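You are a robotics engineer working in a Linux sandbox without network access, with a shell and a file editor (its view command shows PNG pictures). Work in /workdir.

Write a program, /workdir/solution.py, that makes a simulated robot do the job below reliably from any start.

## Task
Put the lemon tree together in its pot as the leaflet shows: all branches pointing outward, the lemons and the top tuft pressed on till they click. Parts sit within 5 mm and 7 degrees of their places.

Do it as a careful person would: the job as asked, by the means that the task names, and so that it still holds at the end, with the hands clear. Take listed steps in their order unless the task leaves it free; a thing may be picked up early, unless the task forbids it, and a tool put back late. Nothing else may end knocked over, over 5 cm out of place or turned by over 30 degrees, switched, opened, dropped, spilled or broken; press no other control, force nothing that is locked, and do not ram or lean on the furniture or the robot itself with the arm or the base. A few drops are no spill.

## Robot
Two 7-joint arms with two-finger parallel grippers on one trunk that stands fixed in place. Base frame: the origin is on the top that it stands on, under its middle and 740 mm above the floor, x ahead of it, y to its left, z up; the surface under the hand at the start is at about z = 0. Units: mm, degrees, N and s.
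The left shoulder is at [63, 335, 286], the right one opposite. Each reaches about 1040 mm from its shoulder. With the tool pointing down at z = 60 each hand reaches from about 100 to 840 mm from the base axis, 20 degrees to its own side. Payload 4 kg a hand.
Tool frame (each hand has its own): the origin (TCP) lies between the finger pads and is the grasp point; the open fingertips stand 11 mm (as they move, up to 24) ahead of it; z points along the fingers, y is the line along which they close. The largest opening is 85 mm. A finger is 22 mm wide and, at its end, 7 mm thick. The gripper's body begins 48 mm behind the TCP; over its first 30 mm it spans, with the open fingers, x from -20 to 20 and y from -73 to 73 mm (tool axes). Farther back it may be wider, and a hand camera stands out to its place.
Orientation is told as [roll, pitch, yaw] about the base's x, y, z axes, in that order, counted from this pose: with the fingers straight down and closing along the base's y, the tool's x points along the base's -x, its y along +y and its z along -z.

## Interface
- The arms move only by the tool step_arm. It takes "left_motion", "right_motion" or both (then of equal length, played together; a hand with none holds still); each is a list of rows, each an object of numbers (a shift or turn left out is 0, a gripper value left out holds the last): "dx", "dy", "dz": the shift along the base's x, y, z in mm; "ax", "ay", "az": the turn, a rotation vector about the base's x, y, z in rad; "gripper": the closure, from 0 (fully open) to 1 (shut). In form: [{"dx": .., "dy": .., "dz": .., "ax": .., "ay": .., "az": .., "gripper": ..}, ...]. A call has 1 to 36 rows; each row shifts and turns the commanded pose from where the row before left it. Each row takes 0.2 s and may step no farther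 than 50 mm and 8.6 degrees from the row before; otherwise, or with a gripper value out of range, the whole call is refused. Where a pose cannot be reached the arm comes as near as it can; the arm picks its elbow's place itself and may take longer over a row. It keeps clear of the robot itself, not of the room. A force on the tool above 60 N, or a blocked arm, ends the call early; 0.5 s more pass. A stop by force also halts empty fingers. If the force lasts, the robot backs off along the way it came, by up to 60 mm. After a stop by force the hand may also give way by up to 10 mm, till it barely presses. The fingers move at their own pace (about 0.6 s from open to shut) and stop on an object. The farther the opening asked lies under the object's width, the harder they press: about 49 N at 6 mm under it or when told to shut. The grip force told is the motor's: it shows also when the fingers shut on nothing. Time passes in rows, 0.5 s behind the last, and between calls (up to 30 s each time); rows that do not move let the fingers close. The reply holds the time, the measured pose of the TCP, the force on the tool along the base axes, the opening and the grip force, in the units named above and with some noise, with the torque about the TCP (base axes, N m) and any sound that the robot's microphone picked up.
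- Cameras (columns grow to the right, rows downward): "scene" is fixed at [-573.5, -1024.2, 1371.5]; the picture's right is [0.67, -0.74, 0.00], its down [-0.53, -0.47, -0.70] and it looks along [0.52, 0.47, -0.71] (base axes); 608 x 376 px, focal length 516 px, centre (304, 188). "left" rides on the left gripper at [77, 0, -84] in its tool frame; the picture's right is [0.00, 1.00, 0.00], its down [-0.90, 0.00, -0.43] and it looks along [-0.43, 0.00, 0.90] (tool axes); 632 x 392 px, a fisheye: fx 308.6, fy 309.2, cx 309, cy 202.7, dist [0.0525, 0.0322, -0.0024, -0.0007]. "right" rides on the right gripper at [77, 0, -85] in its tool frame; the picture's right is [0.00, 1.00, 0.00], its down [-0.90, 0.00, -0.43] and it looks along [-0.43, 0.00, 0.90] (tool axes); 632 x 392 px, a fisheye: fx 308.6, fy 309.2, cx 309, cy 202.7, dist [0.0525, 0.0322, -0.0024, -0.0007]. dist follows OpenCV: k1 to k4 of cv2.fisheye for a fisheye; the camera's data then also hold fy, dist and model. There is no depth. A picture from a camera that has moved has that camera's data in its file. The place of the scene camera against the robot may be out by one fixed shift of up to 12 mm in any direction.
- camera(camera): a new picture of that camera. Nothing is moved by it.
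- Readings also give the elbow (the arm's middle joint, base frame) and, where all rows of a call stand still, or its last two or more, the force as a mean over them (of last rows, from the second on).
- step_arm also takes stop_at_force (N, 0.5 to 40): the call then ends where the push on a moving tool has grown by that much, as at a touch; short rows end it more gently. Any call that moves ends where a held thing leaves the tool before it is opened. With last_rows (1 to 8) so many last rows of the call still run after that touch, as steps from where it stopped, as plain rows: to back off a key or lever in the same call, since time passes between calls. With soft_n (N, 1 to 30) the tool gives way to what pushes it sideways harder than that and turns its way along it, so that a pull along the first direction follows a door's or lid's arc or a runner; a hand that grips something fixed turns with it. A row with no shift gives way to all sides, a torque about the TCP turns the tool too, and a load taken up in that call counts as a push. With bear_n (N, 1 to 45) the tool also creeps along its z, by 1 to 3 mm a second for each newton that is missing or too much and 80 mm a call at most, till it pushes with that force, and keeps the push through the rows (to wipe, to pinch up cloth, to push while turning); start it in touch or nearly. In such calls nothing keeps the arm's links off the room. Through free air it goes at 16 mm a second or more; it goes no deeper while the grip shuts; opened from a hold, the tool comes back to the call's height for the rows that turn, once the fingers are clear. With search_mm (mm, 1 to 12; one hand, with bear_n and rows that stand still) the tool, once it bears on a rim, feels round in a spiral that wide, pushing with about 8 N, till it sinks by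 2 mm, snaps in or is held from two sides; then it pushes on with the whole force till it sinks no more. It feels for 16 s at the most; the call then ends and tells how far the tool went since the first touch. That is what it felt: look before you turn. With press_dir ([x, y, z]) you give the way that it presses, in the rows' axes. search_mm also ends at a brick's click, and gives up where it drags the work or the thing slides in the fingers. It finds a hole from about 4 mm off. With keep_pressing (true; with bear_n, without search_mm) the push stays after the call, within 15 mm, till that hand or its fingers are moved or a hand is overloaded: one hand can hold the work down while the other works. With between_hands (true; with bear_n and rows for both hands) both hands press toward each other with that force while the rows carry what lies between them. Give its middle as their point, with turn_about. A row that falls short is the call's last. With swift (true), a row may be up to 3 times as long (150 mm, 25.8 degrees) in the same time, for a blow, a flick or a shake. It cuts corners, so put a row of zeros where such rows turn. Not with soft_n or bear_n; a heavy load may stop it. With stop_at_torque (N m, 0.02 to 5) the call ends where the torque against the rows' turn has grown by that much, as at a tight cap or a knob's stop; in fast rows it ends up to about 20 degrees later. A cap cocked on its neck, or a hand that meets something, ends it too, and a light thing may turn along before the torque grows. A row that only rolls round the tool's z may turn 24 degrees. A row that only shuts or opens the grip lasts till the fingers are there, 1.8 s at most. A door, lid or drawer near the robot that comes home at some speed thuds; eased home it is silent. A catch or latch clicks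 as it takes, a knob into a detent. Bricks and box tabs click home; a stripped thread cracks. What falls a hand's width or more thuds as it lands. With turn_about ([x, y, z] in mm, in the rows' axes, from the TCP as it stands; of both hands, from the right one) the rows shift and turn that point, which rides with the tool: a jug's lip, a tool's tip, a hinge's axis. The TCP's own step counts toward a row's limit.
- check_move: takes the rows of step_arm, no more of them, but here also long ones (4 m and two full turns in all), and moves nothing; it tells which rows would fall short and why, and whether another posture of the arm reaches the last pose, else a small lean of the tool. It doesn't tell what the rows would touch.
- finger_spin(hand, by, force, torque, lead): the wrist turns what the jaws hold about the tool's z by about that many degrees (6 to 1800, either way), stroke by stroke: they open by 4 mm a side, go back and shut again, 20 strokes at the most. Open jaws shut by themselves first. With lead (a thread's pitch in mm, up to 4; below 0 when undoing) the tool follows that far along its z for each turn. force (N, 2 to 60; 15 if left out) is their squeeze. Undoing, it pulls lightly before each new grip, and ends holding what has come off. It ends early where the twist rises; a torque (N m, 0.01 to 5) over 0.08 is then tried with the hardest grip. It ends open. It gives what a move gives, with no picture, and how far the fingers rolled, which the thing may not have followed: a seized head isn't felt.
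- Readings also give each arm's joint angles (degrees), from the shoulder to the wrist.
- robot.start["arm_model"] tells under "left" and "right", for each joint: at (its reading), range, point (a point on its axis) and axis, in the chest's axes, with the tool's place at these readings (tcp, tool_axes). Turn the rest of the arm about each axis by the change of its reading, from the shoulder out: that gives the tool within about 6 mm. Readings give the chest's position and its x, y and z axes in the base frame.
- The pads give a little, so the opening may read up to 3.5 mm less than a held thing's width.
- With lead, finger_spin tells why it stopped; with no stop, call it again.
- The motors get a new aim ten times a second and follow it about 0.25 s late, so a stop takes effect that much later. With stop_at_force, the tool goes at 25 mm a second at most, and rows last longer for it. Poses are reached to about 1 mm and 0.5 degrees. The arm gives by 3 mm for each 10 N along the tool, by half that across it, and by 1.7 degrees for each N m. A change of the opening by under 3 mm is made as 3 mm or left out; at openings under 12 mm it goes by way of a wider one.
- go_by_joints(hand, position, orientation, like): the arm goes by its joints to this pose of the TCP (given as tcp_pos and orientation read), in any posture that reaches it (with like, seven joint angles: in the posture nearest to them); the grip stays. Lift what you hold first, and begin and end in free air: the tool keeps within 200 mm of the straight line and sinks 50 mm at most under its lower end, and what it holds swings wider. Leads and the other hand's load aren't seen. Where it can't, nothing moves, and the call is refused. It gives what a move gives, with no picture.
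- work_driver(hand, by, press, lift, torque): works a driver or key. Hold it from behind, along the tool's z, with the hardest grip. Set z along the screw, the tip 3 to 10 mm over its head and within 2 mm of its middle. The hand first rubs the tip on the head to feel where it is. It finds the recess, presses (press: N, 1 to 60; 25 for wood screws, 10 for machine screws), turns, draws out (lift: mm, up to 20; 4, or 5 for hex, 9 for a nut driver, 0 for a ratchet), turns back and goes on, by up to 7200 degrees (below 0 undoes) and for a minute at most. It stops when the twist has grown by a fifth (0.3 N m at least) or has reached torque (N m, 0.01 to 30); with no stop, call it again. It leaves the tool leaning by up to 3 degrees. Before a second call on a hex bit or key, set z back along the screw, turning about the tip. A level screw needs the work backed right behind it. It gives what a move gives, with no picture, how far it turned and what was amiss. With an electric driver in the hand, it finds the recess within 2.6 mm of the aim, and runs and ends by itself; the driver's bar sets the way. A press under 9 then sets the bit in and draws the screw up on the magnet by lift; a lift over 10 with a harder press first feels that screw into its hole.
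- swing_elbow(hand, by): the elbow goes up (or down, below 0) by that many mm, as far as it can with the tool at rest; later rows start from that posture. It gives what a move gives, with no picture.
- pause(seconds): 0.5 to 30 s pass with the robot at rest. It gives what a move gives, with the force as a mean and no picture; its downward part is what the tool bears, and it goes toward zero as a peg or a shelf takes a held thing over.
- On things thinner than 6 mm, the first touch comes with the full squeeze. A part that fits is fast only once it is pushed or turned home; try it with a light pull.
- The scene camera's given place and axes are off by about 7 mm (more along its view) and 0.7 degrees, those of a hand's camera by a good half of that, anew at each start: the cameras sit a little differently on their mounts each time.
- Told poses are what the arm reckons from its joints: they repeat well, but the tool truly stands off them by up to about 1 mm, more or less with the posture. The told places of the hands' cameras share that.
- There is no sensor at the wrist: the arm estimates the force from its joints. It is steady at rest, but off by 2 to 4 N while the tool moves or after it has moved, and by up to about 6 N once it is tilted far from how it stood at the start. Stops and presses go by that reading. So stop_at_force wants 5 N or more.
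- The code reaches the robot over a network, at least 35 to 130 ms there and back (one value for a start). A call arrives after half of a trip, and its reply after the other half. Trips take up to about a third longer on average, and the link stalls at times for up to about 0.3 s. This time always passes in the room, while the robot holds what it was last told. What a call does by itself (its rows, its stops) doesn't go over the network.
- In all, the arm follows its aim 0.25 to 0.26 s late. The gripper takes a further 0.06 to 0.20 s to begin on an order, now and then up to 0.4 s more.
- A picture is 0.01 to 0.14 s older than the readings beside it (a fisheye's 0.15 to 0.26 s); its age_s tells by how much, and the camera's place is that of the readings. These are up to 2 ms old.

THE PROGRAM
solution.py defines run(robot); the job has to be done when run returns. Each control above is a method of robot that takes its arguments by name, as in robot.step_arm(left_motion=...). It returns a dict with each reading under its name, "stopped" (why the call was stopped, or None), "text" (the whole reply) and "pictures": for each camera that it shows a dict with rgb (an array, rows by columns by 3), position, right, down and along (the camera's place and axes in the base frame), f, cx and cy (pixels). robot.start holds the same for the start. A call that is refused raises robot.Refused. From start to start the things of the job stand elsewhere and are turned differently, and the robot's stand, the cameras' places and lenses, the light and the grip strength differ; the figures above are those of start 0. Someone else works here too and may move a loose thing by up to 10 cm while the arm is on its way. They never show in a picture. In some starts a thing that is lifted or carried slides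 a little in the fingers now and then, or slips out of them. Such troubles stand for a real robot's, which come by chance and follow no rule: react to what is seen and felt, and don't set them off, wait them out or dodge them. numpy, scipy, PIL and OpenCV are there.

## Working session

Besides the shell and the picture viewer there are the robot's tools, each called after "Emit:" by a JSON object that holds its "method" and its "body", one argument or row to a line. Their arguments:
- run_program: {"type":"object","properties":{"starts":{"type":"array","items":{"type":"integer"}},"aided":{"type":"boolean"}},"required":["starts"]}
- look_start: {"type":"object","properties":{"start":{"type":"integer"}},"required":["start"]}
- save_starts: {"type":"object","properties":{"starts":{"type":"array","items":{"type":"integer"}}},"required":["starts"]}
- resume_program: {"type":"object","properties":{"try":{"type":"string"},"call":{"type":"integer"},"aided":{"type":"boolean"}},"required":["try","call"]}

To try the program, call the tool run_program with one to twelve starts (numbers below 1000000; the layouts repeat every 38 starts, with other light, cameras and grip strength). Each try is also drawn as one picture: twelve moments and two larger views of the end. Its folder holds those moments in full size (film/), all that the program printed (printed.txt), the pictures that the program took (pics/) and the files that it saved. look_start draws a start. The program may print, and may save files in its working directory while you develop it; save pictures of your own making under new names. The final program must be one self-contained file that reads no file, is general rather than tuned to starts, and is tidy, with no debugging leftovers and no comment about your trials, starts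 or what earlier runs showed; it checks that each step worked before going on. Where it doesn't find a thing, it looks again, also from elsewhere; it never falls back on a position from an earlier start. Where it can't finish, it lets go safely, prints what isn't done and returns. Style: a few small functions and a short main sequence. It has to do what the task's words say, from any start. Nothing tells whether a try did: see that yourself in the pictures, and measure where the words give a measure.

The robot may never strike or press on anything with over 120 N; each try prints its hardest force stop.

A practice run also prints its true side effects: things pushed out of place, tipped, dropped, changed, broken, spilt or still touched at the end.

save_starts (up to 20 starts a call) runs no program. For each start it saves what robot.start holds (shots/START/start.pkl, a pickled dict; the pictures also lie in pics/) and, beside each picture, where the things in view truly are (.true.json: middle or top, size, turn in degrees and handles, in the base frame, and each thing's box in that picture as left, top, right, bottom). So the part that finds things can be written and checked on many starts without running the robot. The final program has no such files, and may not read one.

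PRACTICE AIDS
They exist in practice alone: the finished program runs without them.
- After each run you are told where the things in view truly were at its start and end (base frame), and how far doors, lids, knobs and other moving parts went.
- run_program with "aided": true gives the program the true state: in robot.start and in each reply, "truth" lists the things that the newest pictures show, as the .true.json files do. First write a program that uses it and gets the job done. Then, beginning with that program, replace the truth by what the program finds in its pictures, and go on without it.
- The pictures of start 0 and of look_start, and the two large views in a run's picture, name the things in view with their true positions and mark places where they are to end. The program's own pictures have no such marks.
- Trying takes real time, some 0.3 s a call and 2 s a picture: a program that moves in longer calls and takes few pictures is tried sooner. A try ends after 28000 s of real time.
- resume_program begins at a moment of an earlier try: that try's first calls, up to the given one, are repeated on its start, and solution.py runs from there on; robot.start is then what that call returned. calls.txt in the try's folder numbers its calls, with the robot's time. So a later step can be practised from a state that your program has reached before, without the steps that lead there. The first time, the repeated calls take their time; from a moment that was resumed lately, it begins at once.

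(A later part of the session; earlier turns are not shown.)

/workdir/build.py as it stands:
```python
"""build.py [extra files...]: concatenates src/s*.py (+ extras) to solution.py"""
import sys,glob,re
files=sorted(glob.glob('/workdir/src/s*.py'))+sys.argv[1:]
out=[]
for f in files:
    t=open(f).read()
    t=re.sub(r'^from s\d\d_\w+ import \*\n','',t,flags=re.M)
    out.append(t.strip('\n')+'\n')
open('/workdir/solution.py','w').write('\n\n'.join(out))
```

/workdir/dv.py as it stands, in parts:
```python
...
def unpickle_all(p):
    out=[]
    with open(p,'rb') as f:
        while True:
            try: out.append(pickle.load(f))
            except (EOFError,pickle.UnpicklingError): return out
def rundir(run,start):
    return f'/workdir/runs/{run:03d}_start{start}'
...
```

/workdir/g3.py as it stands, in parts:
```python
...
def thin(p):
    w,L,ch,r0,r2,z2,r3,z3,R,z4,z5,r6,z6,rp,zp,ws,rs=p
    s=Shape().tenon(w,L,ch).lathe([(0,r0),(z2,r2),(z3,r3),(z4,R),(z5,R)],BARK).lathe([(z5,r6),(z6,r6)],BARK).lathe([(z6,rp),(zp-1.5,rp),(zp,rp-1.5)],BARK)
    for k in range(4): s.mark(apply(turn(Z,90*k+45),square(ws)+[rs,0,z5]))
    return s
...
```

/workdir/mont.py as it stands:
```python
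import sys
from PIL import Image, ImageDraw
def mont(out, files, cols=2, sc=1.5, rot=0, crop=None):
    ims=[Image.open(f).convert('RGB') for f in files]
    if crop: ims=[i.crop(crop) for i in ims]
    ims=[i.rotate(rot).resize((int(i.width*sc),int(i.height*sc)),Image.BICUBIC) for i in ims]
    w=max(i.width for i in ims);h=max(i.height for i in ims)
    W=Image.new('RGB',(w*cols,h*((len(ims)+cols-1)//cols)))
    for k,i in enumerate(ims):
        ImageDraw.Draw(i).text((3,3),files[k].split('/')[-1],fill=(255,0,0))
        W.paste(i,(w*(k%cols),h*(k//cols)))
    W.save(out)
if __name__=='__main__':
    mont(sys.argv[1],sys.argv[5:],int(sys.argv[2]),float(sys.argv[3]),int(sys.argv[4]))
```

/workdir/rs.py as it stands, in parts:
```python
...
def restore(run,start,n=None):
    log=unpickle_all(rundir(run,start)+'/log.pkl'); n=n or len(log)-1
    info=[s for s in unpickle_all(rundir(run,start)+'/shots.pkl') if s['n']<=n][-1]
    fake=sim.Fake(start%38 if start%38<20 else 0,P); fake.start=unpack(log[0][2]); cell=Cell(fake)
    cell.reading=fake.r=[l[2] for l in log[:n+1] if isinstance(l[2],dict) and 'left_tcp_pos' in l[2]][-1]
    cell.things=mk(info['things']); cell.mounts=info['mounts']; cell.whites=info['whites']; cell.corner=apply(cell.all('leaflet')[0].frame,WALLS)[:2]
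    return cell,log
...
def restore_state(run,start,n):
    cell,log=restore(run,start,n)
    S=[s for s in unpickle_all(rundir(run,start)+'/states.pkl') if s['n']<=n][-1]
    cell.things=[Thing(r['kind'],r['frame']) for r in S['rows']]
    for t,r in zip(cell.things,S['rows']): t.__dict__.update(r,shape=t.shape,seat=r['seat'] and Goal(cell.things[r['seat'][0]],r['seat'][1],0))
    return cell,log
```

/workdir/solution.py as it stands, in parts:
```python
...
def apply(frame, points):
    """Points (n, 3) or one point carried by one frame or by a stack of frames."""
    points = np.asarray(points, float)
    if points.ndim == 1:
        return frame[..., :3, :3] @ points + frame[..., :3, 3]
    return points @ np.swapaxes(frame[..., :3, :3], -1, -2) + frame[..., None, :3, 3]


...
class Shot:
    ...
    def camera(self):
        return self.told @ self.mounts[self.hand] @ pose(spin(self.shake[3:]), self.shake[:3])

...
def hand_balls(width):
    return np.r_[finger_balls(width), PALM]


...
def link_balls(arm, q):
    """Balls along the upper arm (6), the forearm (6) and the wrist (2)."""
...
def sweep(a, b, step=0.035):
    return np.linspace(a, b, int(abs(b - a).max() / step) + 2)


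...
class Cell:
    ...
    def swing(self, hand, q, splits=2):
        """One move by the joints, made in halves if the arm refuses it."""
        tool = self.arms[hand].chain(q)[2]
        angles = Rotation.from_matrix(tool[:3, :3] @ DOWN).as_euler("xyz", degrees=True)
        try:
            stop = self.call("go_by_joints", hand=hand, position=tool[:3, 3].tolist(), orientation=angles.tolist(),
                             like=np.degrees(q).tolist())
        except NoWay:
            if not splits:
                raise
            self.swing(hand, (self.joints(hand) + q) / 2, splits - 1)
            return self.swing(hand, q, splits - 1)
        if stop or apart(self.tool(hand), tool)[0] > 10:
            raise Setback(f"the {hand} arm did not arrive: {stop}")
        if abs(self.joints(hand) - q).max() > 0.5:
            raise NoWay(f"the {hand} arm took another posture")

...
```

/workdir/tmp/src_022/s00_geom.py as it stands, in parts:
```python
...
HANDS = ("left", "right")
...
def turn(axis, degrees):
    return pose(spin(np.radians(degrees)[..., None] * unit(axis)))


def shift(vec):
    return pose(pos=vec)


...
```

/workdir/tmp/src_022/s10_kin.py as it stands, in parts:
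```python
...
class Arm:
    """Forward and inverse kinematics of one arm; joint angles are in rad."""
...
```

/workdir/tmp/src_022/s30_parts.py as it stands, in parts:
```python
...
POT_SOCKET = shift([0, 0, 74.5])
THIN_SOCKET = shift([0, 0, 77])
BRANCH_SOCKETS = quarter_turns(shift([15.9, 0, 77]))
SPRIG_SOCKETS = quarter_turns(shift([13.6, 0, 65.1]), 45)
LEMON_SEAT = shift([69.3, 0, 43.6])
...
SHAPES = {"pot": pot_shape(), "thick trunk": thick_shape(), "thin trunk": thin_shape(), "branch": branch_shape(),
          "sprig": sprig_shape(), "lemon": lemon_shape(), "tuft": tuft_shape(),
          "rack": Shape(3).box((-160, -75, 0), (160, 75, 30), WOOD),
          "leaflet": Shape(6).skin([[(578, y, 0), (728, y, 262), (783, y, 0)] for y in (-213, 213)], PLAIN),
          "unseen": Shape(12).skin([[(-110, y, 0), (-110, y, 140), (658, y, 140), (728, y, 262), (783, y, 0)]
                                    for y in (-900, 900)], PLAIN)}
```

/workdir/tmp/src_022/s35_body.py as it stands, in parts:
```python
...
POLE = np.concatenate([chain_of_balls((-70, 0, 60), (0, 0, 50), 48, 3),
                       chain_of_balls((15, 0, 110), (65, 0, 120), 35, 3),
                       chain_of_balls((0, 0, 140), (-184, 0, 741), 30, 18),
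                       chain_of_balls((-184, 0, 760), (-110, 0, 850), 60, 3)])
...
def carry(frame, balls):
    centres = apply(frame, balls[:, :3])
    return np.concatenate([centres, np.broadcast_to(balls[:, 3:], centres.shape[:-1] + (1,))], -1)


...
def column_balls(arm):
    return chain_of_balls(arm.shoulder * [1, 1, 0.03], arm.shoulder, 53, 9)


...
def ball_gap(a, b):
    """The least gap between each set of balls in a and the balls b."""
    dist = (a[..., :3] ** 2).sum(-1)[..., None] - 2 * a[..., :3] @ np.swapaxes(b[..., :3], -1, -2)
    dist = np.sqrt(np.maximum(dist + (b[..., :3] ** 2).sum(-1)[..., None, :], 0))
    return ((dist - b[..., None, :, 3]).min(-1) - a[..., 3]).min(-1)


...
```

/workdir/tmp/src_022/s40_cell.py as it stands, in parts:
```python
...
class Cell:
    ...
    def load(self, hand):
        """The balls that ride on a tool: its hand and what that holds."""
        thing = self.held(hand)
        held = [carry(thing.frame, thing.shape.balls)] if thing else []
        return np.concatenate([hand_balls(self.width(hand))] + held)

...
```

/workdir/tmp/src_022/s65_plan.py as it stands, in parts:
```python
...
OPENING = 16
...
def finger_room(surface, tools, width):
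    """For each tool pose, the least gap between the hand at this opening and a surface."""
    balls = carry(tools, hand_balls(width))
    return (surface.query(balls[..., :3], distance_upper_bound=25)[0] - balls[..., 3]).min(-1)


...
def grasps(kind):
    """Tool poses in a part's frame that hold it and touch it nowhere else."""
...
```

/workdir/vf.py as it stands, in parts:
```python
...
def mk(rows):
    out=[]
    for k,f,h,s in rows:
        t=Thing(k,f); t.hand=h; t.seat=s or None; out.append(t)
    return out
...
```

```bash
cd /workdir && export OMP_NUM_THREADS=1 OPENBLAS_NUM_THREADS=1
cat > t79.py <<'EOF'
from rs import *
import json,glob
def truth(k):
    T={}
    for f in glob.glob(f'shots/{k}/pics/*.true.json'):
        for t in json.load(open(f))['things']: T[(t['name'],tuple(t['centre']))]=t
    return list(T.values())
def tree_balls():
    thick=POT_SOCKET; thin=thick@THIN_SOCKET@shift(2.3*Z); br=thick@BRANCH_SOCKETS@shift(-20*Z); sp=thin@SPRIG_SOCKETS@shift(-20*Z)
    return {'branch':carry(br,SHAPES['branch'].balls).reshape(-1,4),'branch up':carry(br@shift(61*Z),SHAPES['branch'].balls).reshape(-1,4),'lemon':carry(br@LEMON_SEAT,SHAPES['lemon'].balls).reshape(-1,4),
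      'sprig':carry(sp,SHAPES['sprig'].balls).reshape(-1,4),'sprig wait':carry(sp@shift((28,0,43)),SHAPES['sprig'].balls).reshape(-1,4)}
if __name__=='__main__':
  TB=tree_balls(); print({k:len(v) for k,v in TB.items()})
  for k in range(38):
    s=pickle.load(open(f'shots/{k}/start.pkl','rb')); arms=[Arm(s['arm_model'][h],s['chest position']) for h in HANDS]
    p=[t for t in truth(k) if 'pot' in t['name']][0]; F=shift([*p['centre'][:2],0])@turn(Z,p['yaw'])
    C=np.concatenate([column_balls(a) for a in arms])
    g={n:(round(float(ball_gap(carry(F,b),C))),round(float(ball_gap(carry(F,b),POLE)))) for n,b in TB.items()}
    if min(min(v) for v in g.values())<90: print(k,p['centre'][:2],p['yaw'],g)
EOF
python3 t79.py; sed -n '/def balls/,/^$/p' src/s15_shape.py
```

```text
{'branch': 1272, 'branch up': 1272, 'lemon': 1152, 'sprig': 1044, 'sprig wait': 1044}
12 [239.0, -200.0] -121.0 {'branch': (44, 108), 'branch up': (44, 133), 'lemon': (70, 143), 'sprig': (70, 167), 'sprig wait': (49, 176)}
13 [312.0, 303.0] 3.0 {'branch': (65, 249), 'branch up': (64, 262), 'lemon': (93, 283), 'sprig': (113, 273), 'sprig wait': (96, 270)}
21 [219.0, -87.0] 150.0 {'branch': (99, 20), 'branch up': (99, 72), 'lemon': (128, 61), 'sprig': (155, 114), 'sprig wait': (140, 130)}
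27 [208.0, -71.0] -136.0 {'branch': (117, 14), 'branch up': (116, 66), 'lemon': (141, 55), 'sprig': (151, 91), 'sprig wait': (129, 99)}
31 [214.0, 175.0] 8.0 {'branch': (58, 98), 'branch up': (57, 125), 'lemon': (82, 133), 'sprig': (55, 138), 'sprig wait': (29, 149)}
37 [212.0, 289.0] -96.0 {'branch': (-24, 166), 'branch up': (-26, 185), 'lemon': (-2, 200), 'sprig': (22, 218), 'sprig wait': (13, 216)}
    def balls(self):
        centres = self.points[thin_out(self.points, 6)]
        return np.c_[centres, np.full(len(centres), 2.5)]
```

View /workdir/runs/022_start33/film.png

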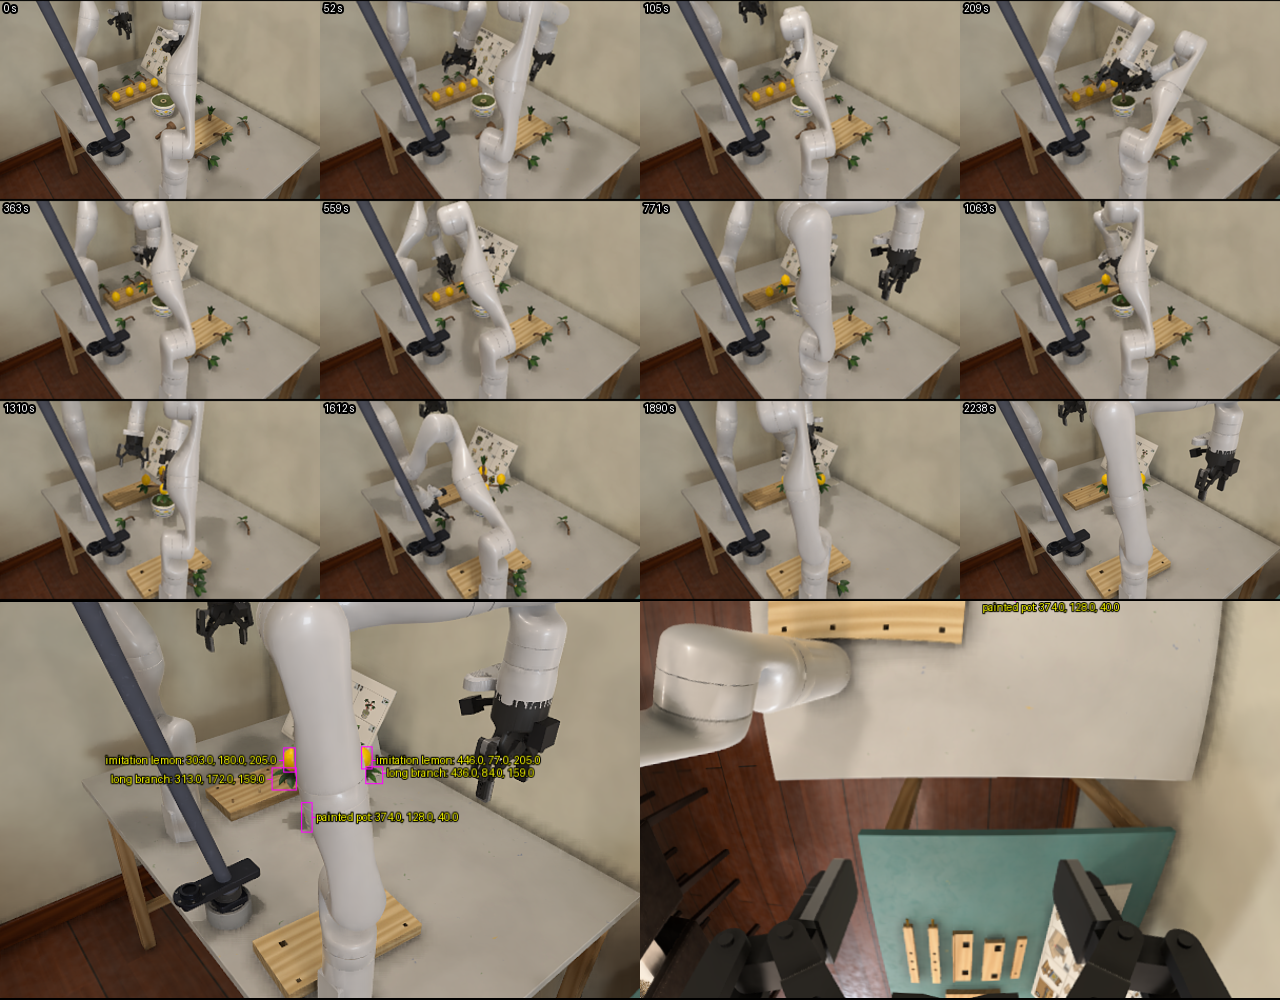

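```bash
cd /workdir; awk '$2>1040 && $2<1330' runs/022_start33/calls.txt | awk '{printf "%s:%s:%s ", $1,$2,substr($4,1,4)}'; ls runs/022_start33/film; python3 - <<'EOF'
import json,glob,re
for f in sorted(glob.glob('/workdir/runs/022_start33/pics/*.json'),key=lambda f:int(re.findall(r'/(\d+)_',f)[-1])):
    n=int(re.findall(r'/(\d+)_',f)[-1]); j=json.load(open(f))
    if n==2: print(j.keys())
    if 560<n<800: print(f.split('/')[-1][:-5],[round(x) for x in j['position']],[round(x,1) for x in j['along']],end=' | ')
EOF
```

```text
584:1042.8:go_b 585:1043.8:paus 586:1043.9:came 587:1047.1:step 588:1048.2:paus 589:1048.3:came 590:1049.5:paus 591:1049.5:came 592:1063.1:go_b 593:1065.1:go_b 594:1066.2:paus 595:1066.3:came 596:1067.6:step 597:1068.3:step 598:1070.3:step 599:1071.4:paus 600:1071.5:came 601:1072.6:paus 602:1072.6:came 603:1073.8:step 604:1074.8:step 605:1075.8:step 606:1076.8:step 607:1077.8:step 608:1078.8:step 609:1079.8:step 610:1081.3:step 611:1082.1:step 612:1083.1:step 613:1084.9:step 614:1086.2:step 615:1087.3:paus 616:1087.4:came 617:1088.5:paus 618:1088.5:came 619:1095.1:go_b 620:1096.9:go_b 621:1099.5:go_b 622:1101.3:go_b 623:1105.2:go_b 624:1106.3:paus 625:1106.3:came 626:1109.2:go_b 627:1110.3:paus 628:1110.4:came 629:1113.3:step 630:1120.1:go_b 631:1121.2:paus 632:1121.3:came 633:1122.5:step 634:1124.2:step 635:1125.7:step 636:1128.5:step 637:1129.6:paus 638:1129.7:came 639:1136.6:go_b 640:1138.1:go_b 641:1139.2:paus 642:1139.2:came 643:1146.8:go_b 644:1148.7:step 645:1149.8:paus 646:1149.8:came 647:1153.9:step 648:1155.0:paus 649:1155.1:came 650:1156.2:paus 651:1156.3:came 652:1162.2:go_b 653:1164.3:go_b 654:1165.4:paus 655:1165.4:came 656:1166.8:step 657:1167.5:step 658:1170.4:step 659:1171.5:paus 660:1171.5:came 661:1172.6:paus 662:1172.7:came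 663:1173.7:step 664:1174.7:step 665:1176.7:step 666:1178.1:step 667:1179.1:paus 668:1179.2:came 669:1180.3:paus 670:1180.4:came 671:1184.9:go_b 672:1186.9:go_b 673:1188.0:paus 674:1188.0:came 675:1190.4:go_b 676:1194.1:go_b 677:1198.7:go_b 678:1200.7:go_b 679:1201.8:paus 680:1201.9:came 681:1203.7:step 682:1207.8:go_b 683:1210.1:go_b 684:1212.1:go_b 685:1214.6:go_b 686:1217.4:go_b 687:1219.6:go_b 688:1220.9:step 689:1222.0:paus 690:1222.1:came 691:1225.2:go_b 692:1227.4:go_b 693:1230.5:go_b 694:1231.5:paus 695:1231.6:came 696:1236.4:step 697:1239.6:go_b 698:1240.7:paus 699:1240.8:came 700:1244.2:go_b 701:1245.3:paus 702:1245.3:came 703:1248.5:go_b 704:1250.6:go_b 705:1251.6:paus 706:1251.7:came 707:1254.7:go_b 708:1255.9:paus 709:1256.0:came 710:1259.9:go_b 711:1262.6:go_b 712:1266.8:go_b 713:1267.8:paus 714:1267.9:came 715:1271.0:go_b 716:1272.1:paus 717:1272.1:came 718:1275.3:go_b 719:1276.4:paus 720:1276.5:came 721:1279.0:go_b 722:1280.1:paus 723:1280.2:came 724:1283.0:go_b 725:1284.0:paus 726:1284.1:came 727:1290.3:go_b 728:1291.4:paus 729:1291.5:came 730:1294.8:go_b 731:1295.9:paus 732:1296.0:came 733:1298.3:go_b 734:1302.0:go_b 735:1303.1:paus 736:1303.2:came 737:1305.8:go_b 738:1306.9:paus 739:1307.0:came 740:1310.0:go_b 741:1311.1:paus 742:1311.2:came 743:1314.3:go_b 744:1316.8:go_b 745:1317.9:paus 746:1318.0:came 747:1320.5:go_b 748:1321.6:paus 749:1321.7:came 750:1323.5:go_b 751:1324.6:paus 752:1324.7:came 753:1327.4:go_b 754:1328.5:paus 755:1328.5:came 00_0s.png
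01_52s.png
02_105s.png
03_209s.png
04_363s.png
05_559s.png
06_771s.png
07_1063s.png
08_1310s.png
09_1612s.png
10_1890s.png
11_2238s.png
dict_keys(['position', 'right', 'down', 'along', 'f', 'cx', 'cy', 'fy', 'dist', 'model', 'age_s'])
562_right [446, 250, 336] [-0.1, -0.2, -1.0] | 572_left [359, 65, 331] [0.2, 0.6, -0.8] | 577_left [359, 65, 331] [0.2, 0.6, -0.8] | 579_right [446, 249, 312] [-0.1, -0.2, -1.0] | 600_left [359, 65, 331] [0.2, 0.6, -0.8] | 602_right [442, 235, 380] [-0.1, -0.2, -1.0] | 611_left [320, 457, 196] [-0.1, -0.7, -0.7] | 618_right [176, 323, 225] [0.6, -0.0, -0.8] | 623_right [187, 344, 188] [0.6, -0.1, -0.8] | 629_right [194, 334, 183] [0.6, 0.0, -0.8] | 634_right [266, 132, 330] [0.4, -0.5, -0.8] | 637_left [484, 243, 288] [-0.7, -0.7, -0.3] | 640_left [484, 243, 288] [-0.7, -0.7, -0.3] | 642_right [262, 132, 299] [0.4, -0.5, -0.8] | 647_left [535, 147, 380] [-0.8, -0.2, -0.6] | 652_left [535, 147, 380] [-0.8, -0.2, -0.6] | 654_right [263, 132, 275] [0.4, -0.5, -0.8] | 668_left [535, 147, 380] [-0.8, -0.2, -0.6] | 670_right [255, 143, 343] [0.4, -0.5, -0.8] | 677_left [296, -265, 138] [-0.7, 0.3, -0.6] | 680_left [240, -310, 172] [-0.4, 0.5, -0.8] | 685_left [211, -233, 199] [-0.3, 0.0, -0.9] | 691_left [190, -230, 203] [-0.3, 0.0, -0.9] | 695_left [303, 30, 287] [0.6, 0.8, -0.4] | 699_right [504, -53, 300] [-0.5, 0.7, -0.6] | 702_left [303, 26, 258] [0.5, 0.8, -0.3] | 704_right [504, -53, 300] [-0.5, 0.7, -0.6] | 708_right [422, -85, 286] [-0.2, 0.8, -0.6] | 713_left [304, 24, 227] [0.5, 0.8, -0.3] | 715_right [422, -85, 286] [-0.2, 0.8, -0.6] | 722_left [281, -7, 282] [0.5, 0.8, -0.3] | 724_right [422, -85, 286] [-0.2, 0.8, -0.6] | 728_right [507, -220, 218] [-0.2, 0.6, -0.8] | 734_right [444, -1, 233] [0.3, -0.6, -0.7] | 744_left [446, -189,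 231] [0.3, 0.6, -0.7] | 749_right [500, 12, 232] [-0.1, -0.7, -0.7] | 753_right [474, 72, 267] [-0.0, -0.6, -0.8] | 757_right [635, -206, 260] [-0.6, 0.4, -0.7] | 761_left [291, -168, 236] [0.7, 0.3, -0.6] | 764_right [460, -336, 201] [0.1, 0.9, -0.5] | 769_left [516, 593, 408] [-0.1, -0.1, -1.0] | 772_left [340, 634, 405] [0.0, -0.3, -1.0] | 775_left [246, 556, 430] [-0.3, 0.0, -1.0] | 778_left [253, 248, 384] [-0.4, 0.5, -0.8] | 781_left [419, 448, 397] [-0.3, -0.4, -0.9] | 784_left [383, 228, 311] [0.5, 0.6, -0.6] | 787_left [373, 62, 349] [0.6, 0.4, -0.7] | 791_left [237, 100, 376] [0.5, 0.1, -0.8] | 794_left [195, 120, 416] [-0.0, 0.2, -1.0] | 798_right [318, -114, 376] [-0.6, 0.2, -0.8] | 
```

```bash
cd /workdir && P=runs/022_start33/pics; python3 mont.py v/a.png 3 0.72 0 $P/728_right.png $P/734_right.png $P/744_left.png $P/749_right.png $P/753_right.png $P/757_right.png $P/761_left.png $P/764_right.png runs/022_start33/film/08_1310s.png; cat exp/probe.py
```

```text
import pickle
def run(robot):
    s = robot.start
    pickle.dump({k: v for k, v in s.items() if k != 'pictures'}, open('probe.pkl', 'wb'))
    print(s['t'], s['right_tcp_pos'], s['right_joint angles'], s['right_grip_width'], s['right_contact_force'], s['stopped'], s.get('heard'))
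    r = robot.camera(camera='scene')
    print([(t['centre'], t.get('turn')) for t in r.get('truth', []) if 'pot' in t['name']])
```

View /workdir/v/a.png

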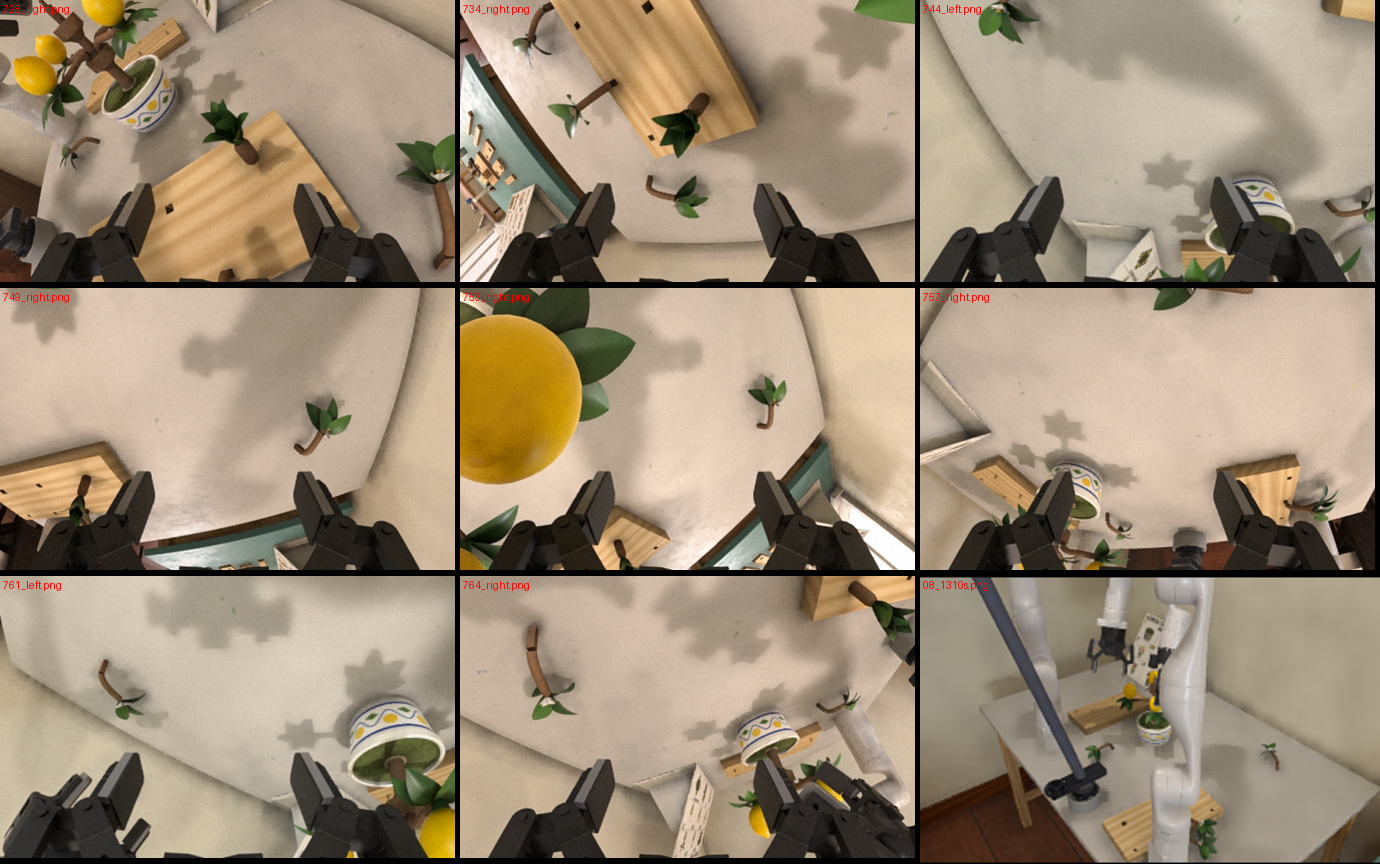

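```bash
cd /workdir && cat > exp/probe.py <<'EOF'
import pickle
def run(robot):
    s = robot.start
    pickle.dump({k: v for k, v in s.items() if k != 'pictures'}, open('probe.pkl', 'wb'))
    print([l for l in s['text'].split('\n') if not l.startswith(('chest', 'right_m', 'right_el', 'right_gr', 'right_or'))][:16])
    for c in ('scene', 'left', 'right'):
        r = robot.camera(camera=c)
EOF
cp exp/probe.py solution.py
```

```text
(no output)
```

Emit:
{"method": "resume_program", "body": {
  "try": "022_start33",
  "call": 682,
  "aided": true
}}

```text
start 33: the program ran to its end; ended at 1213 s after 3 calls; force stops 0; side effects: none; picture: runs/025_start33/film.png
truly, at the start (base frame, mm): painted pot middle [374.0, 128.0, 40.0], turned -36.0 degrees; thick trunk middle [266.0, -19.0, 17.0], turned 93.0 degrees; thin trunk middle [162.0, -228.0, 21.0], turned 82.0 degrees; long branch middle [209.0, 488.0, 37.0], turned 89.0 degrees; blossom sprig middle [155.0, 158.0, 20.0], turned -174.0 degrees; long branch middle [573.0, 100.0, 20.0], turned -12.0 degrees; blossom sprig middle [289.0, -278.0, 20.0], turned -77.0 degrees; long branch middle [381.0, 484.0, 37.0], turned 89.0 degrees; blossom sprig middle [423.0, -239.0, 45.0], turned -90.0 degrees; long branch middle [467.0, 482.0, 37.0], turned 89.0 degrees; blossom sprig middle [609.0, -226.0, 20.0], turned 62.0 degrees; imitation lemon middle [206.0, 335.0, 61.0], turned -91.0 degrees; imitation lemon middle [292.0, 333.0, 61.0], turned -91.0 degrees; imitation lemon middle [378.0, 331.0, 61.0], turned -91.0 degrees; imitation lemon middle [464.0, 330.0, 61.0], turned -91.0 degrees; leaf tuft middle [490.0, -95.0, 72.0], turned -90.0 degrees
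truly, at the end (base frame, mm): painted pot middle [374.0, 128.0, 40.0], turned -36.0 degrees; thick trunk middle [374.0, 129.0, 96.0], turned -126.0 degrees; thin trunk middle [374.0, 129.0, 198.0], turned 145.0 degrees; long branch middle [436.0, 84.0, 159.0], turned -36.0 degrees; blossom sprig middle [155.0, 158.0, 20.0], turned -174.0 degrees; long branch middle [313.0, 173.0, 159.0], turned 144.0 degrees; blossom sprig middle [289.0, -278.0, 20.0], turned -77.0 degrees; long branch middle [419.0, 190.0, 159.0], turned 54.0 degrees; blossom sprig middle [423.0, -239.0, 45.0], turned -90.0 degrees; long branch middle [330.0, 67.0, 159.0], turned -126.0 degrees; blossom sprig middle [609.0, -226.0, 20.0], turned 62.0 degrees; imitation lemon middle [303.0, 180.0, 205.0], turned 93.0 degrees; imitation lemon middle [323.0, 57.0, 205.0], turned -142.0 degrees; imitation lemon middle [426.0, 200.0, 205.0], turned -41.0 degrees; imitation lemon middle [446.0, 77.0, 205.0], turned -145.0 degrees; leaf tuft middle [490.0, -95.0, 72.0], turned -90.0 degrees
['t: 1212.7', 'left_tcp_pos: [286.6, 418.2, 441.3]', 'left_orientation: [0.0, 0.1, 89.9]', 'left_contact_force: [0.4, -0.3, -0.9]', 'left_moment: [0.08, 0.17, -0.11]', 'left_grip_width: 31.6', 'left_grasp_force: 0.1', 'left_joint angles: [23.1, -12.7, 32.6, 90.9, 6.8, 99.7, 100.1]', 'left_elbow: [-19.0, 370.9, 696.9]', 'right_tcp_pos: [280.2, -418.5, 440.3]', 'right_contact_force: [-0.4, 0.1, -0.2]', 'right_joint angles: [-18.2, -10.3, 3.1, 91.1, 0.5, 98.9, 51.1]']
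```

Emit:
{"method": "resume_program", "body": {
  "try": "022_start33",
  "call": 684,
  "aided": true
}}

```text
start 33: the program ran to its end; ended at 1217 s after 3 calls; force stops 0; side effects: lt crown is still touched; picture: runs/026_start33/film.png
truly, at the start (base frame, mm): painted pot middle [374.0, 128.0, 40.0], turned -36.0 degrees; thick trunk middle [266.0, -19.0, 17.0], turned 93.0 degrees; thin trunk middle [162.0, -228.0, 21.0], turned 82.0 degrees; long branch middle [209.0, 488.0, 37.0], turned 89.0 degrees; blossom sprig middle [155.0, 158.0, 20.0], turned -174.0 degrees; long branch middle [573.0, 100.0, 20.0], turned -12.0 degrees; blossom sprig middle [289.0, -278.0, 20.0], turned -77.0 degrees; long branch middle [381.0, 484.0, 37.0], turned 89.0 degrees; blossom sprig middle [423.0, -239.0, 45.0], turned -90.0 degrees; long branch middle [467.0, 482.0, 37.0], turned 89.0 degrees; blossom sprig middle [609.0, -226.0, 20.0], turned 62.0 degrees; imitation lemon middle [206.0, 335.0, 61.0], turned -91.0 degrees; imitation lemon middle [292.0, 333.0, 61.0], turned -91.0 degrees; imitation lemon middle [378.0, 331.0, 61.0], turned -91.0 degrees; imitation lemon middle [464.0, 330.0, 61.0], turned -91.0 degrees; leaf tuft middle [490.0, -95.0, 72.0], turned -90.0 degrees
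truly, at the end (base frame, mm): painted pot middle [374.0, 128.0, 40.0], turned -36.0 degrees; thick trunk middle [374.0, 129.0, 96.0], turned -126.0 degrees; thin trunk middle [374.0, 129.0, 198.0], turned 145.0 degrees; long branch middle [436.0, 84.0, 159.0], turned -36.0 degrees; blossom sprig middle [155.0, 158.0, 20.0], turned -174.0 degrees; long branch middle [313.0, 173.0, 159.0], turned 144.0 degrees; blossom sprig middle [289.0, -278.0, 20.0], turned -77.0 degrees; long branch middle [419.0, 190.0, 159.0], turned 54.0 degrees; blossom sprig middle [422.0, -241.0, 45.0], turned -90.0 degrees; blossom sprig middle [609.0, -226.0, 20.0], turned 62.0 degrees; imitation lemon middle [303.0, 180.0, 205.0], turned 93.0 degrees; imitation lemon middle [446.0, 77.0, 205.0], turned -145.0 degrees; leaf tuft middle [484.0, -102.0, 73.0], turned -92.0 degrees; sprig board middle [379.0, -137.0, 21.0], turned -90.0 degrees
['t: 1216.9', 'left_tcp_pos: [472.2, -106.2, 125.5]', 'left_orientation: [-0.9, -30.7, 15.7]', 'left_contact_force: [4.5, 0.2, 11.5]', 'left_moment: [0.06, -0.18, 0.01]', 'left_grip_width: 33.3', 'left_grasp_force: 1.1', 'left_joint angles: [60.8, 44.3, -0.7, 84.0, 40.4, 50.7, 77.3]', 'left_elbow: [208.0, 75.9, 586.9]', 'right_tcp_pos: [279.9, -418.9, 440.5]', 'right_contact_force: [-0.8, -0.2, -0.2]', 'right_joint angles: [-18.2, -10.1, 3.1, 91.0, 0.5, 99.1, 51.2]']
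```

```bash
cd /workdir && ls runs/026_start33/pics runs/026_start33/film; P=runs/026_start33/pics; python3 mont.py v/a.png 2 1.1 0 $P/*_left.png $P/*_scene.png; python3 -c "
import pickle; s=pickle.load(open('runs/026_start33/probe.pkl','rb')); print(s['text'][-500:]); print([t for t in s.get('truth',[])])"
```

```text
runs/026_start33/film:
00_1208s.png
01_1208s.png
02_1208s.png
03_1217s.png
04_1217s.png
05_1217s.png
06_1217s.png
07_1217s.png
08_1217s.png
09_1217s.png
10_1217s.png
11_1217s.png

runs/026_start33/pics:
739_scene.json
739_scene.png
740_left.json
740_left.png
741_right.json
741_right.png
t angles: [60.8, 44.3, -0.7, 84.0, 40.4, 50.7, 77.3]
left_elbow: [208.0, 75.9, 586.9]
right_tcp_pos: [279.9, -418.9, 440.5]
right_orientation: [0.0, 0.0, -150.1]
right_contact_force: [-0.8, -0.2, -0.2]
right_moment: [0.24, -0.23, -0.04]
right_grip_width: 85.3
right_grasp_force: 0.0
right_joint angles: [-18.2, -10.1, 3.1, 91.0, 0.5, 99.1, 51.2]
right_elbow: [-12.0, -312.2, 700.0]
chest position: [0.1, 0.0, 285.6]
chest axes: [[1.0, -0.0001, 0.0002], [0.0001, 1.0, -0.0001], [-0.0002, 0.0001, 1.0]]
[{'name': 'painted pot', 'centre': [374.0, 128.0, 40.0], 'size': [134.0, 131.0, 79.0], 'yaw': -36.0, 'tilt': 0, 'foot_top_z': [0.0, 79.0]}, {'name': 'thick trunk', 'centre': [374.0, 129.0, 96.0], 'size': [48.0, 48.0, 112.0], 'yaw': -126.0, 'tilt': 0, 'foot_top_z': [40.0, 152.0]}, {'name': 'thin trunk', 'centre': [374.0, 129.0, 198.0], 'size': [42.0, 42.0, 132.0], 'yaw': 145.0, 'tilt': 0, 'foot_top_z': [132.0, 264.0]}, {'name': 'long branch', 'centre': [436.0, 84.0, 159.0], 'size': [134.0, 80.0, 58.0], 'yaw': -36.0, 'tilt': 2, 'foot_top_z': [128.0, 190.0]}, {'name': 'blossom sprig', 'centre': [155.0, 158.0, 20.0], 'size': [105.0, 56.0, 73.0], 'yaw': -174.0, 'tilt': 20, 'foot_top_z':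 [-32.0, 72.0]}, {'name': 'long branch', 'centre': [313.0, 173.0, 159.0], 'size': [134.0, 80.0, 58.0], 'yaw': 144.0, 'tilt': 2, 'foot_top_z': [128.0, 190.0]}, {'name': 'blossom sprig', 'centre': [289.0, -278.0, 20.0], 'size': [105.0, 56.0, 73.0], 'yaw': -77.0, 'tilt': 20, 'foot_top_z': [-32.0, 72.0]}, {'name': 'long branch', 'centre': [419.0, 190.0, 159.0], 'size': [134.0, 80.0, 58.0], 'yaw': 54.0, 'tilt': 2, 'foot_top_z': [128.0, 190.0]}, {'name': 'blossom sprig', 'centre': [422.0, -241.0, 45.0], 'size': [105.0, 56.0, 73.0], 'yaw': -90.0, 'tilt': 2, 'foot_top_z': [7.0, 83.0]}, {'name': 'long branch', 'centre': [330.0, 67.0, 159.0], 'size': [134.0, 80.0, 58.0], 'yaw': -126.0, 'tilt': 2, 'foot_top_z': [127.0, 191.0]}, {'name': 'blossom sprig', 'centre': [609.0, -226.0, 20.0], 'size': [105.0, 56.0, 73.0], 'yaw': 62.0, 'tilt': 20, 'foot_top_z': [-32.0, 72.0]}, {'name': 'imitation lemon', 'centre': [303.0, 180.0, 205.0], 'size': [44.0, 44.0, 62.0], 'yaw': 93.0, 'tilt': 2, 'foot_top_z': [173.0, 237.0]}, {'name': 'imitation lemon', 'centre': [323.0, 57.0, 205.0], 'size': [44.0, 44.0, 62.0], 'yaw': -142.0, 'tilt': 2, 'foot_top_z': [173.0, 237.0]}, {'name': 'imitation lemon', 'centre': [426.0, 200.0, 205.0], 'size': [44.0, 44.0, 62.0], 'yaw': -41.0, 'tilt': 2, 'foot_top_z': [173.0, 237.0]}, {'name': 'imitation lemon', 'centre': [446.0, 77.0, 205.0], 'size': [44.0, 44.0, 62.0], 'yaw': -145.0, 'tilt': 2, 'foot_top_z': [173.0, 237.0]}, {'name': 'leaf tuft', 'centre': [485.0, -102.0, 73.0], 'size': [37.0, 42.0, 83.0], 'yaw': -92.0, 'tilt': 11, 'foot_top_z': [27.0, 119.0]}]
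```

View /workdir/v/a.png

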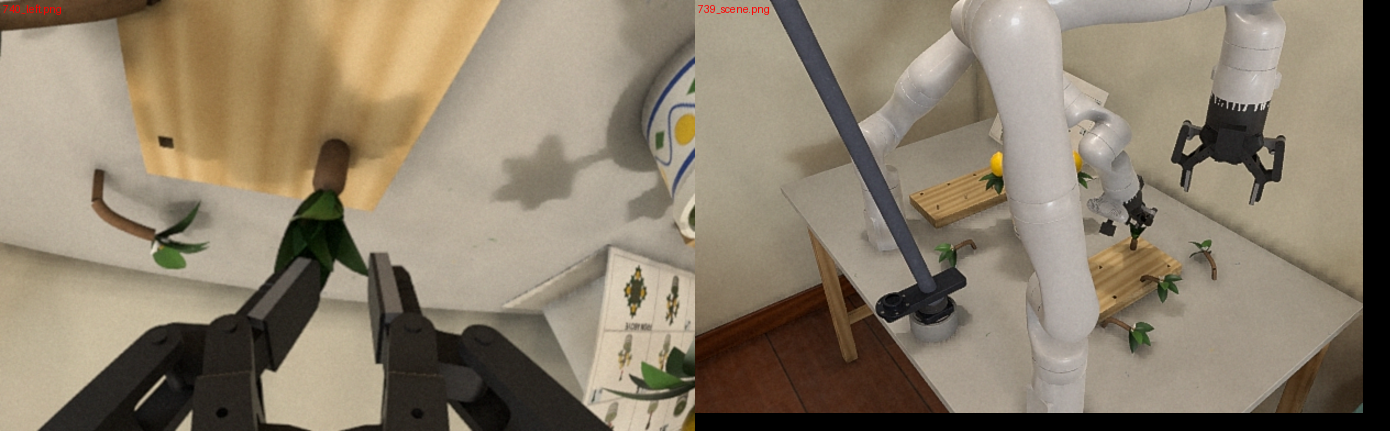

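Emit:
{"method": "resume_program", "body": {
  "try": "022_start33",
  "call": 683,
  "aided": true
}}

```text
start 33: the program ran to its end; ended at 1215 s after 3 calls; force stops 0; side effects: none; picture: runs/027_start33/film.png
truly, at the start (base frame, mm): painted pot middle [374.0, 128.0, 40.0], turned -36.0 degrees; thick trunk middle [266.0, -19.0, 17.0], turned 93.0 degrees; thin trunk middle [162.0, -228.0, 21.0], turned 82.0 degrees; long branch middle [209.0, 488.0, 37.0], turned 89.0 degrees; blossom sprig middle [155.0, 158.0, 20.0], turned -174.0 degrees; long branch middle [573.0, 100.0, 20.0], turned -12.0 degrees; blossom sprig middle [289.0, -278.0, 20.0], turned -77.0 degrees; long branch middle [381.0, 484.0, 37.0], turned 89.0 degrees; blossom sprig middle [423.0, -239.0, 45.0], turned -90.0 degrees; long branch middle [467.0, 482.0, 37.0], turned 89.0 degrees; blossom sprig middle [609.0, -226.0, 20.0], turned 62.0 degrees; imitation lemon middle [206.0, 335.0, 61.0], turned -91.0 degrees; imitation lemon middle [292.0, 333.0, 61.0], turned -91.0 degrees; imitation lemon middle [378.0, 331.0, 61.0], turned -91.0 degrees; imitation lemon middle [464.0, 330.0, 61.0], turned -91.0 degrees; leaf tuft middle [490.0, -95.0, 72.0], turned -90.0 degrees
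truly, at the end (base frame, mm): painted pot middle [374.0, 128.0, 40.0], turned -36.0 degrees; thick trunk middle [374.0, 129.0, 96.0], turned -126.0 degrees; thin trunk middle [374.0, 129.0, 198.0], turned 145.0 degrees; long branch middle [436.0, 84.0, 159.0], turned -36.0 degrees; blossom sprig middle [155.0, 158.0, 20.0], turned -174.0 degrees; long branch middle [313.0, 173.0, 159.0], turned 144.0 degrees; blossom sprig middle [289.0, -278.0, 20.0], turned -77.0 degrees; long branch middle [419.0, 190.0, 159.0], turned 54.0 degrees; blossom sprig middle [423.0, -239.0, 45.0], turned -90.0 degrees; long branch middle [330.0, 67.0, 159.0], turned -126.0 degrees; blossom sprig middle [609.0, -226.0, 20.0], turned 62.0 degrees; imitation lemon middle [303.0, 180.0, 205.0], turned 93.0 degrees; imitation lemon middle [323.0, 57.0, 205.0], turned -142.0 degrees; imitation lemon middle [426.0, 200.0, 205.0], turned -41.0 degrees; imitation lemon middle [446.0, 77.0, 205.0], turned -145.0 degrees; leaf tuft middle [490.0, -95.0, 72.0], turned -90.0 degrees
['t: 1214.8', 'left_tcp_pos: [501.1, 233.8, 341.3]', 'left_orientation: [-0.7, -27.1, 58.9]', 'left_contact_force: [0.4, -1.5, -0.7]', 'left_moment: [0.38, 0.15, 0.06]', 'left_grip_width: 31.6', 'left_grasp_force: 0.1', 'left_joint angles: [42.6, 16.3, 16.7, 87.6, 23.1, 75.0, 88.8]', 'left_elbow: [152.0, 252.9, 688.9]', 'right_tcp_pos: [280.0, -418.9, 440.5]', 'right_contact_force: [-0.6, -0.2, -0.4]', 'right_joint angles: [-18.2, -10.1, 3.1, 91.0, 0.5, 99.1, 51.2]']
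```

```bash
cd /workdir && export OMP_NUM_THREADS=1 OPENBLAS_NUM_THREADS=1; cp tmp/solution_022.py solution.py
cat > t80.py <<'EOF'
"""gaps at the start / end / middle of logged go_by_joints moves, by what is nearest"""
from rs import *
import sys, collections
out=collections.defaultdict(list)
for arg in sys.argv[1:]:
    run,start=map(int,arg.split(':'))
    log=unpickle_all(rundir(run,start)+'/log.pkl'); S=unpickle_all(rundir(run,start)+'/shots.pkl'); ST=unpickle_all(rundir(run,start)+'/states.pkl')
    arms={h:Arm(log[0][2]['arm_model'][h],log[0][2]['chest position']) for h in HANDS}
    prev=log[0][2]; key=None
    for n,(name,args,r) in enumerate(l[:3] for l in log):
        if not(isinstance(r,dict) and 'left_tcp_pos' in r): continue
        if name=='go_by_joints' and n>ST[0]['n']:
            s=[s for s in S if s['n']<n][-1]; st=[x for x in ST if x['n']<n][-1]
            rows=s['things'] if s['n']>st['n'] else [(x['kind'],x['frame'],x['hand'],x['seat']) for x in st['rows']]
            if key!=(s['n'],st['n']):
                key=(s['n'],st['n']); T=mk(rows); free=[t for t in T if not t.hand]
                pts=[apply(t.frame,t.shape.points) for t in free]; own=np.repeat(np.arange(len(free)),[len(p) for p in pts]); tree=cKDTree(np.concatenate(pts),balanced_tree=False)
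            h=args['hand']; a,b=(np.radians(x[h+'_joint angles']) for x in (prev,r)); w=float(np.clip(prev[h+'_grip_width'],0,85))
            L,tool=link_balls(arms[h],sweep(a,b,0.04))
            groups={'links':L,'hand':carry(tool,hand_balls(w))}
            for t in T:
                if t.hand==h and w>3: groups['held '+t.kind]=carry(tool@t.frame,t.shape.balls)
            for g,B in groups.items():
                d,i=tree.query(B[...,:3],distance_upper_bound=B[...,3].max()+20); d=d-B[...,3]
                for where,k in (('start',0),('end',len(d)-1)):
                    if d[k].min()<15:
                        t=free[own[i[k,d[k].argmin()]]]; out[(where,g,t.kind+('*' if t.seat else ''))].append(d[k].min())
        prev=r
for k,v in sorted(out.items()): print(k,len(v),np.sort(v).round().astype(int)[:12].tolist())
EOF
python3 t80.py 13:6 13:47 13:48 13:12 13:52 13:15 13:92 13:17 13:56 13:19 24:31 24:33
```

```text
('end', 'hand', 'branch*') 5 [6, 7, 10, 11, 15]
('end', 'hand', 'lemon') 2 [11, 15]
('end', 'hand', 'lemon*') 1 [12]
('end', 'hand', 'sprig') 2 [7, 10]
('end', 'hand', 'sprig*') 2 [-5, 3]
('end', 'hand', 'thick trunk*') 1 [13]
('end', 'hand', 'tuft') 12 [3, 3, 4, 4, 5, 6, 6, 6, 7, 7, 7, 7]
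('end', 'links', 'lemon*') 1 [11]
('end', 'links', 'sprig*') 1 [11]
('end', 'links', 'tuft*') 1 [13]
('start', 'hand', 'branch*') 7 [6, 7, 8, 10, 12, 13, 13]
('start', 'hand', 'tuft*') 38 [7, 9, 9, 9, 9, 10, 10, 10, 10, 11, 11, 11]
('start', 'held thick trunk', 'pot') 1 [15]
('start', 'held tuft', 'branch*') 1 [11]
('start', 'links', 'lemon*') 1 [12]
('start', 'links', 'sprig*') 1 [12]
('start', 'links', 'tuft*') 1 [13]
```

```bash
cd /workdir && export OMP_NUM_THREADS=1 OPENBLAS_NUM_THREADS=1; cat > t81.py <<'EOF'
from rs import *
np.set_printoptions(precision=1,suppress=True,linewidth=170)
G=grasps('tuft'); surf=cKDTree(SHAPES['tuft'].points)
anyturn=cKDTree(apply(turn(Z,np.arange(0,120,10)),SHAPES['tuft'].points).reshape(-1,3))
tilt=np.degrees(np.arccos(-G.frames[:,2,2])).round()
for t in np.unique(tilt):
    if t>80: break
    for c in np.unique(G.costs):
        F=G.frames[(tilt==t)&(G.costs==c)]
        if not len(F): continue
        w=G.widths[0]+OPENING
        def room(S,path): return np.array([finger_room(S,path(f),w).min() for f in F])
        straight=lambda f: f@shift(np.outer(-np.arange(0,100,7),Z))
        down=lambda f: shift(np.outer(np.arange(0,70,6),Z))@f@shift(-30*Z)
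        print(f'tilt {t} cost {c} n {len(F)}', 'straight',np.percentile(room(surf,straight),[0,50,100]),'any turn',room(anyturn,straight).min().round(1),'| down',np.percentile(room(surf,down),[0,50,100]),'any',room(anyturn,down).min().round(1),
           '| at back 60/75/90',[room(anyturn,lambda f:(f@shift(-b*Z))[None]).min().round() for b in (60,75,90)])
EOF
python3 t81.py | sed 's/np.float64//g'; grep -h -A8 "== fetch tuft" runs/013_start*/notes.txt runs/024_start*/notes.txt runs/016_start*/notes.txt| grep " held " | awk '{print $12,$13,$14}' | sort | uniq -c
```

```text
tilt 30.0 cost 1.0 n 8 straight [4.6 5.8 5.8] any turn -3.6 | down [2.4 3.8 3.8] any -3.1 | at back 60/75/90 [(4.0), (10.0), (inf)]
tilt 30.0 cost 3.0 n 18 straight [5. 5. 6.] any turn -2.8 | down [3.2 3.3 5.1] any -3.2 | at back 60/75/90 [(3.0), (13.0), (inf)]
tilt 45.0 cost 0.0 n 48 straight [8. 8. 8.] any turn 8.0 | down [-3.2  0.7  4.9] any -3.2 | at back 60/75/90 [(17.0), (18.0), (inf)]
tilt 45.0 cost 1.0 n 48 straight [8. 8. 8.] any turn 8.0 | down [-1.   3.1  7.5] any -1.6 | at back 60/75/90 [(17.0), (inf), (inf)]
tilt 45.0 cost 3.0 n 48 straight [8. 8. 8.] any turn 8.0 | down [-0.7  3.5  8.4] any -1.7 | at back 60/75/90 [(17.0), (inf), (inf)]
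tilt 60.0 cost 0.0 n 48 straight [8. 8. 8.] any turn 8.0 | down [-2.4  3.2  7.4] any -2.8 | at back 60/75/90 [(inf), (inf), (inf)]
tilt 60.0 cost 1.0 n 48 straight [8. 8. 8.] any turn 8.0 | down [0.4 3.6 9.9] any 0.4 | at back 60/75/90 [(inf), (inf), (inf)]
tilt 60.0 cost 3.0 n 48 straight [8. 8. 8.] any turn 8.0 | down [ 2.2  5.2 11.3] any 2.1 | at back 60/75/90 [(inf), (inf), (inf)]
tilt 75.0 cost 0.0 n 48 straight [8. 8. 8.] any turn 8.0 | down [0.1 3.4 8.8] any -0.4 | at back 60/75/90 [(inf), (inf), (inf)]
tilt 75.0 cost 1.0 n 48 straight [8. 8. 8.] any turn 8.0 | down [ 3.6  6.1 12. ] any 3.3 | at back 60/75/90 [(inf), (inf), (inf)]
tilt 75.0 cost 3.0 n 48 straight [8. 8. 8.] any turn 8.0 | down [ 6.2  8.5 13.9] any 5.8 | at back 60/75/90 [(inf), (inf), (inf)]
      1 hand): the held
      1 tilt 23 skew
      2 tilt 24 skew
     21 tilt 30 skew
      1 tilt 46 skew/workdir/t81.py:5: RuntimeWarning: invalid value encountered in arccos
  tilt=np.degrees(np.arccos(-G.frames[:,2,2])).round()
```

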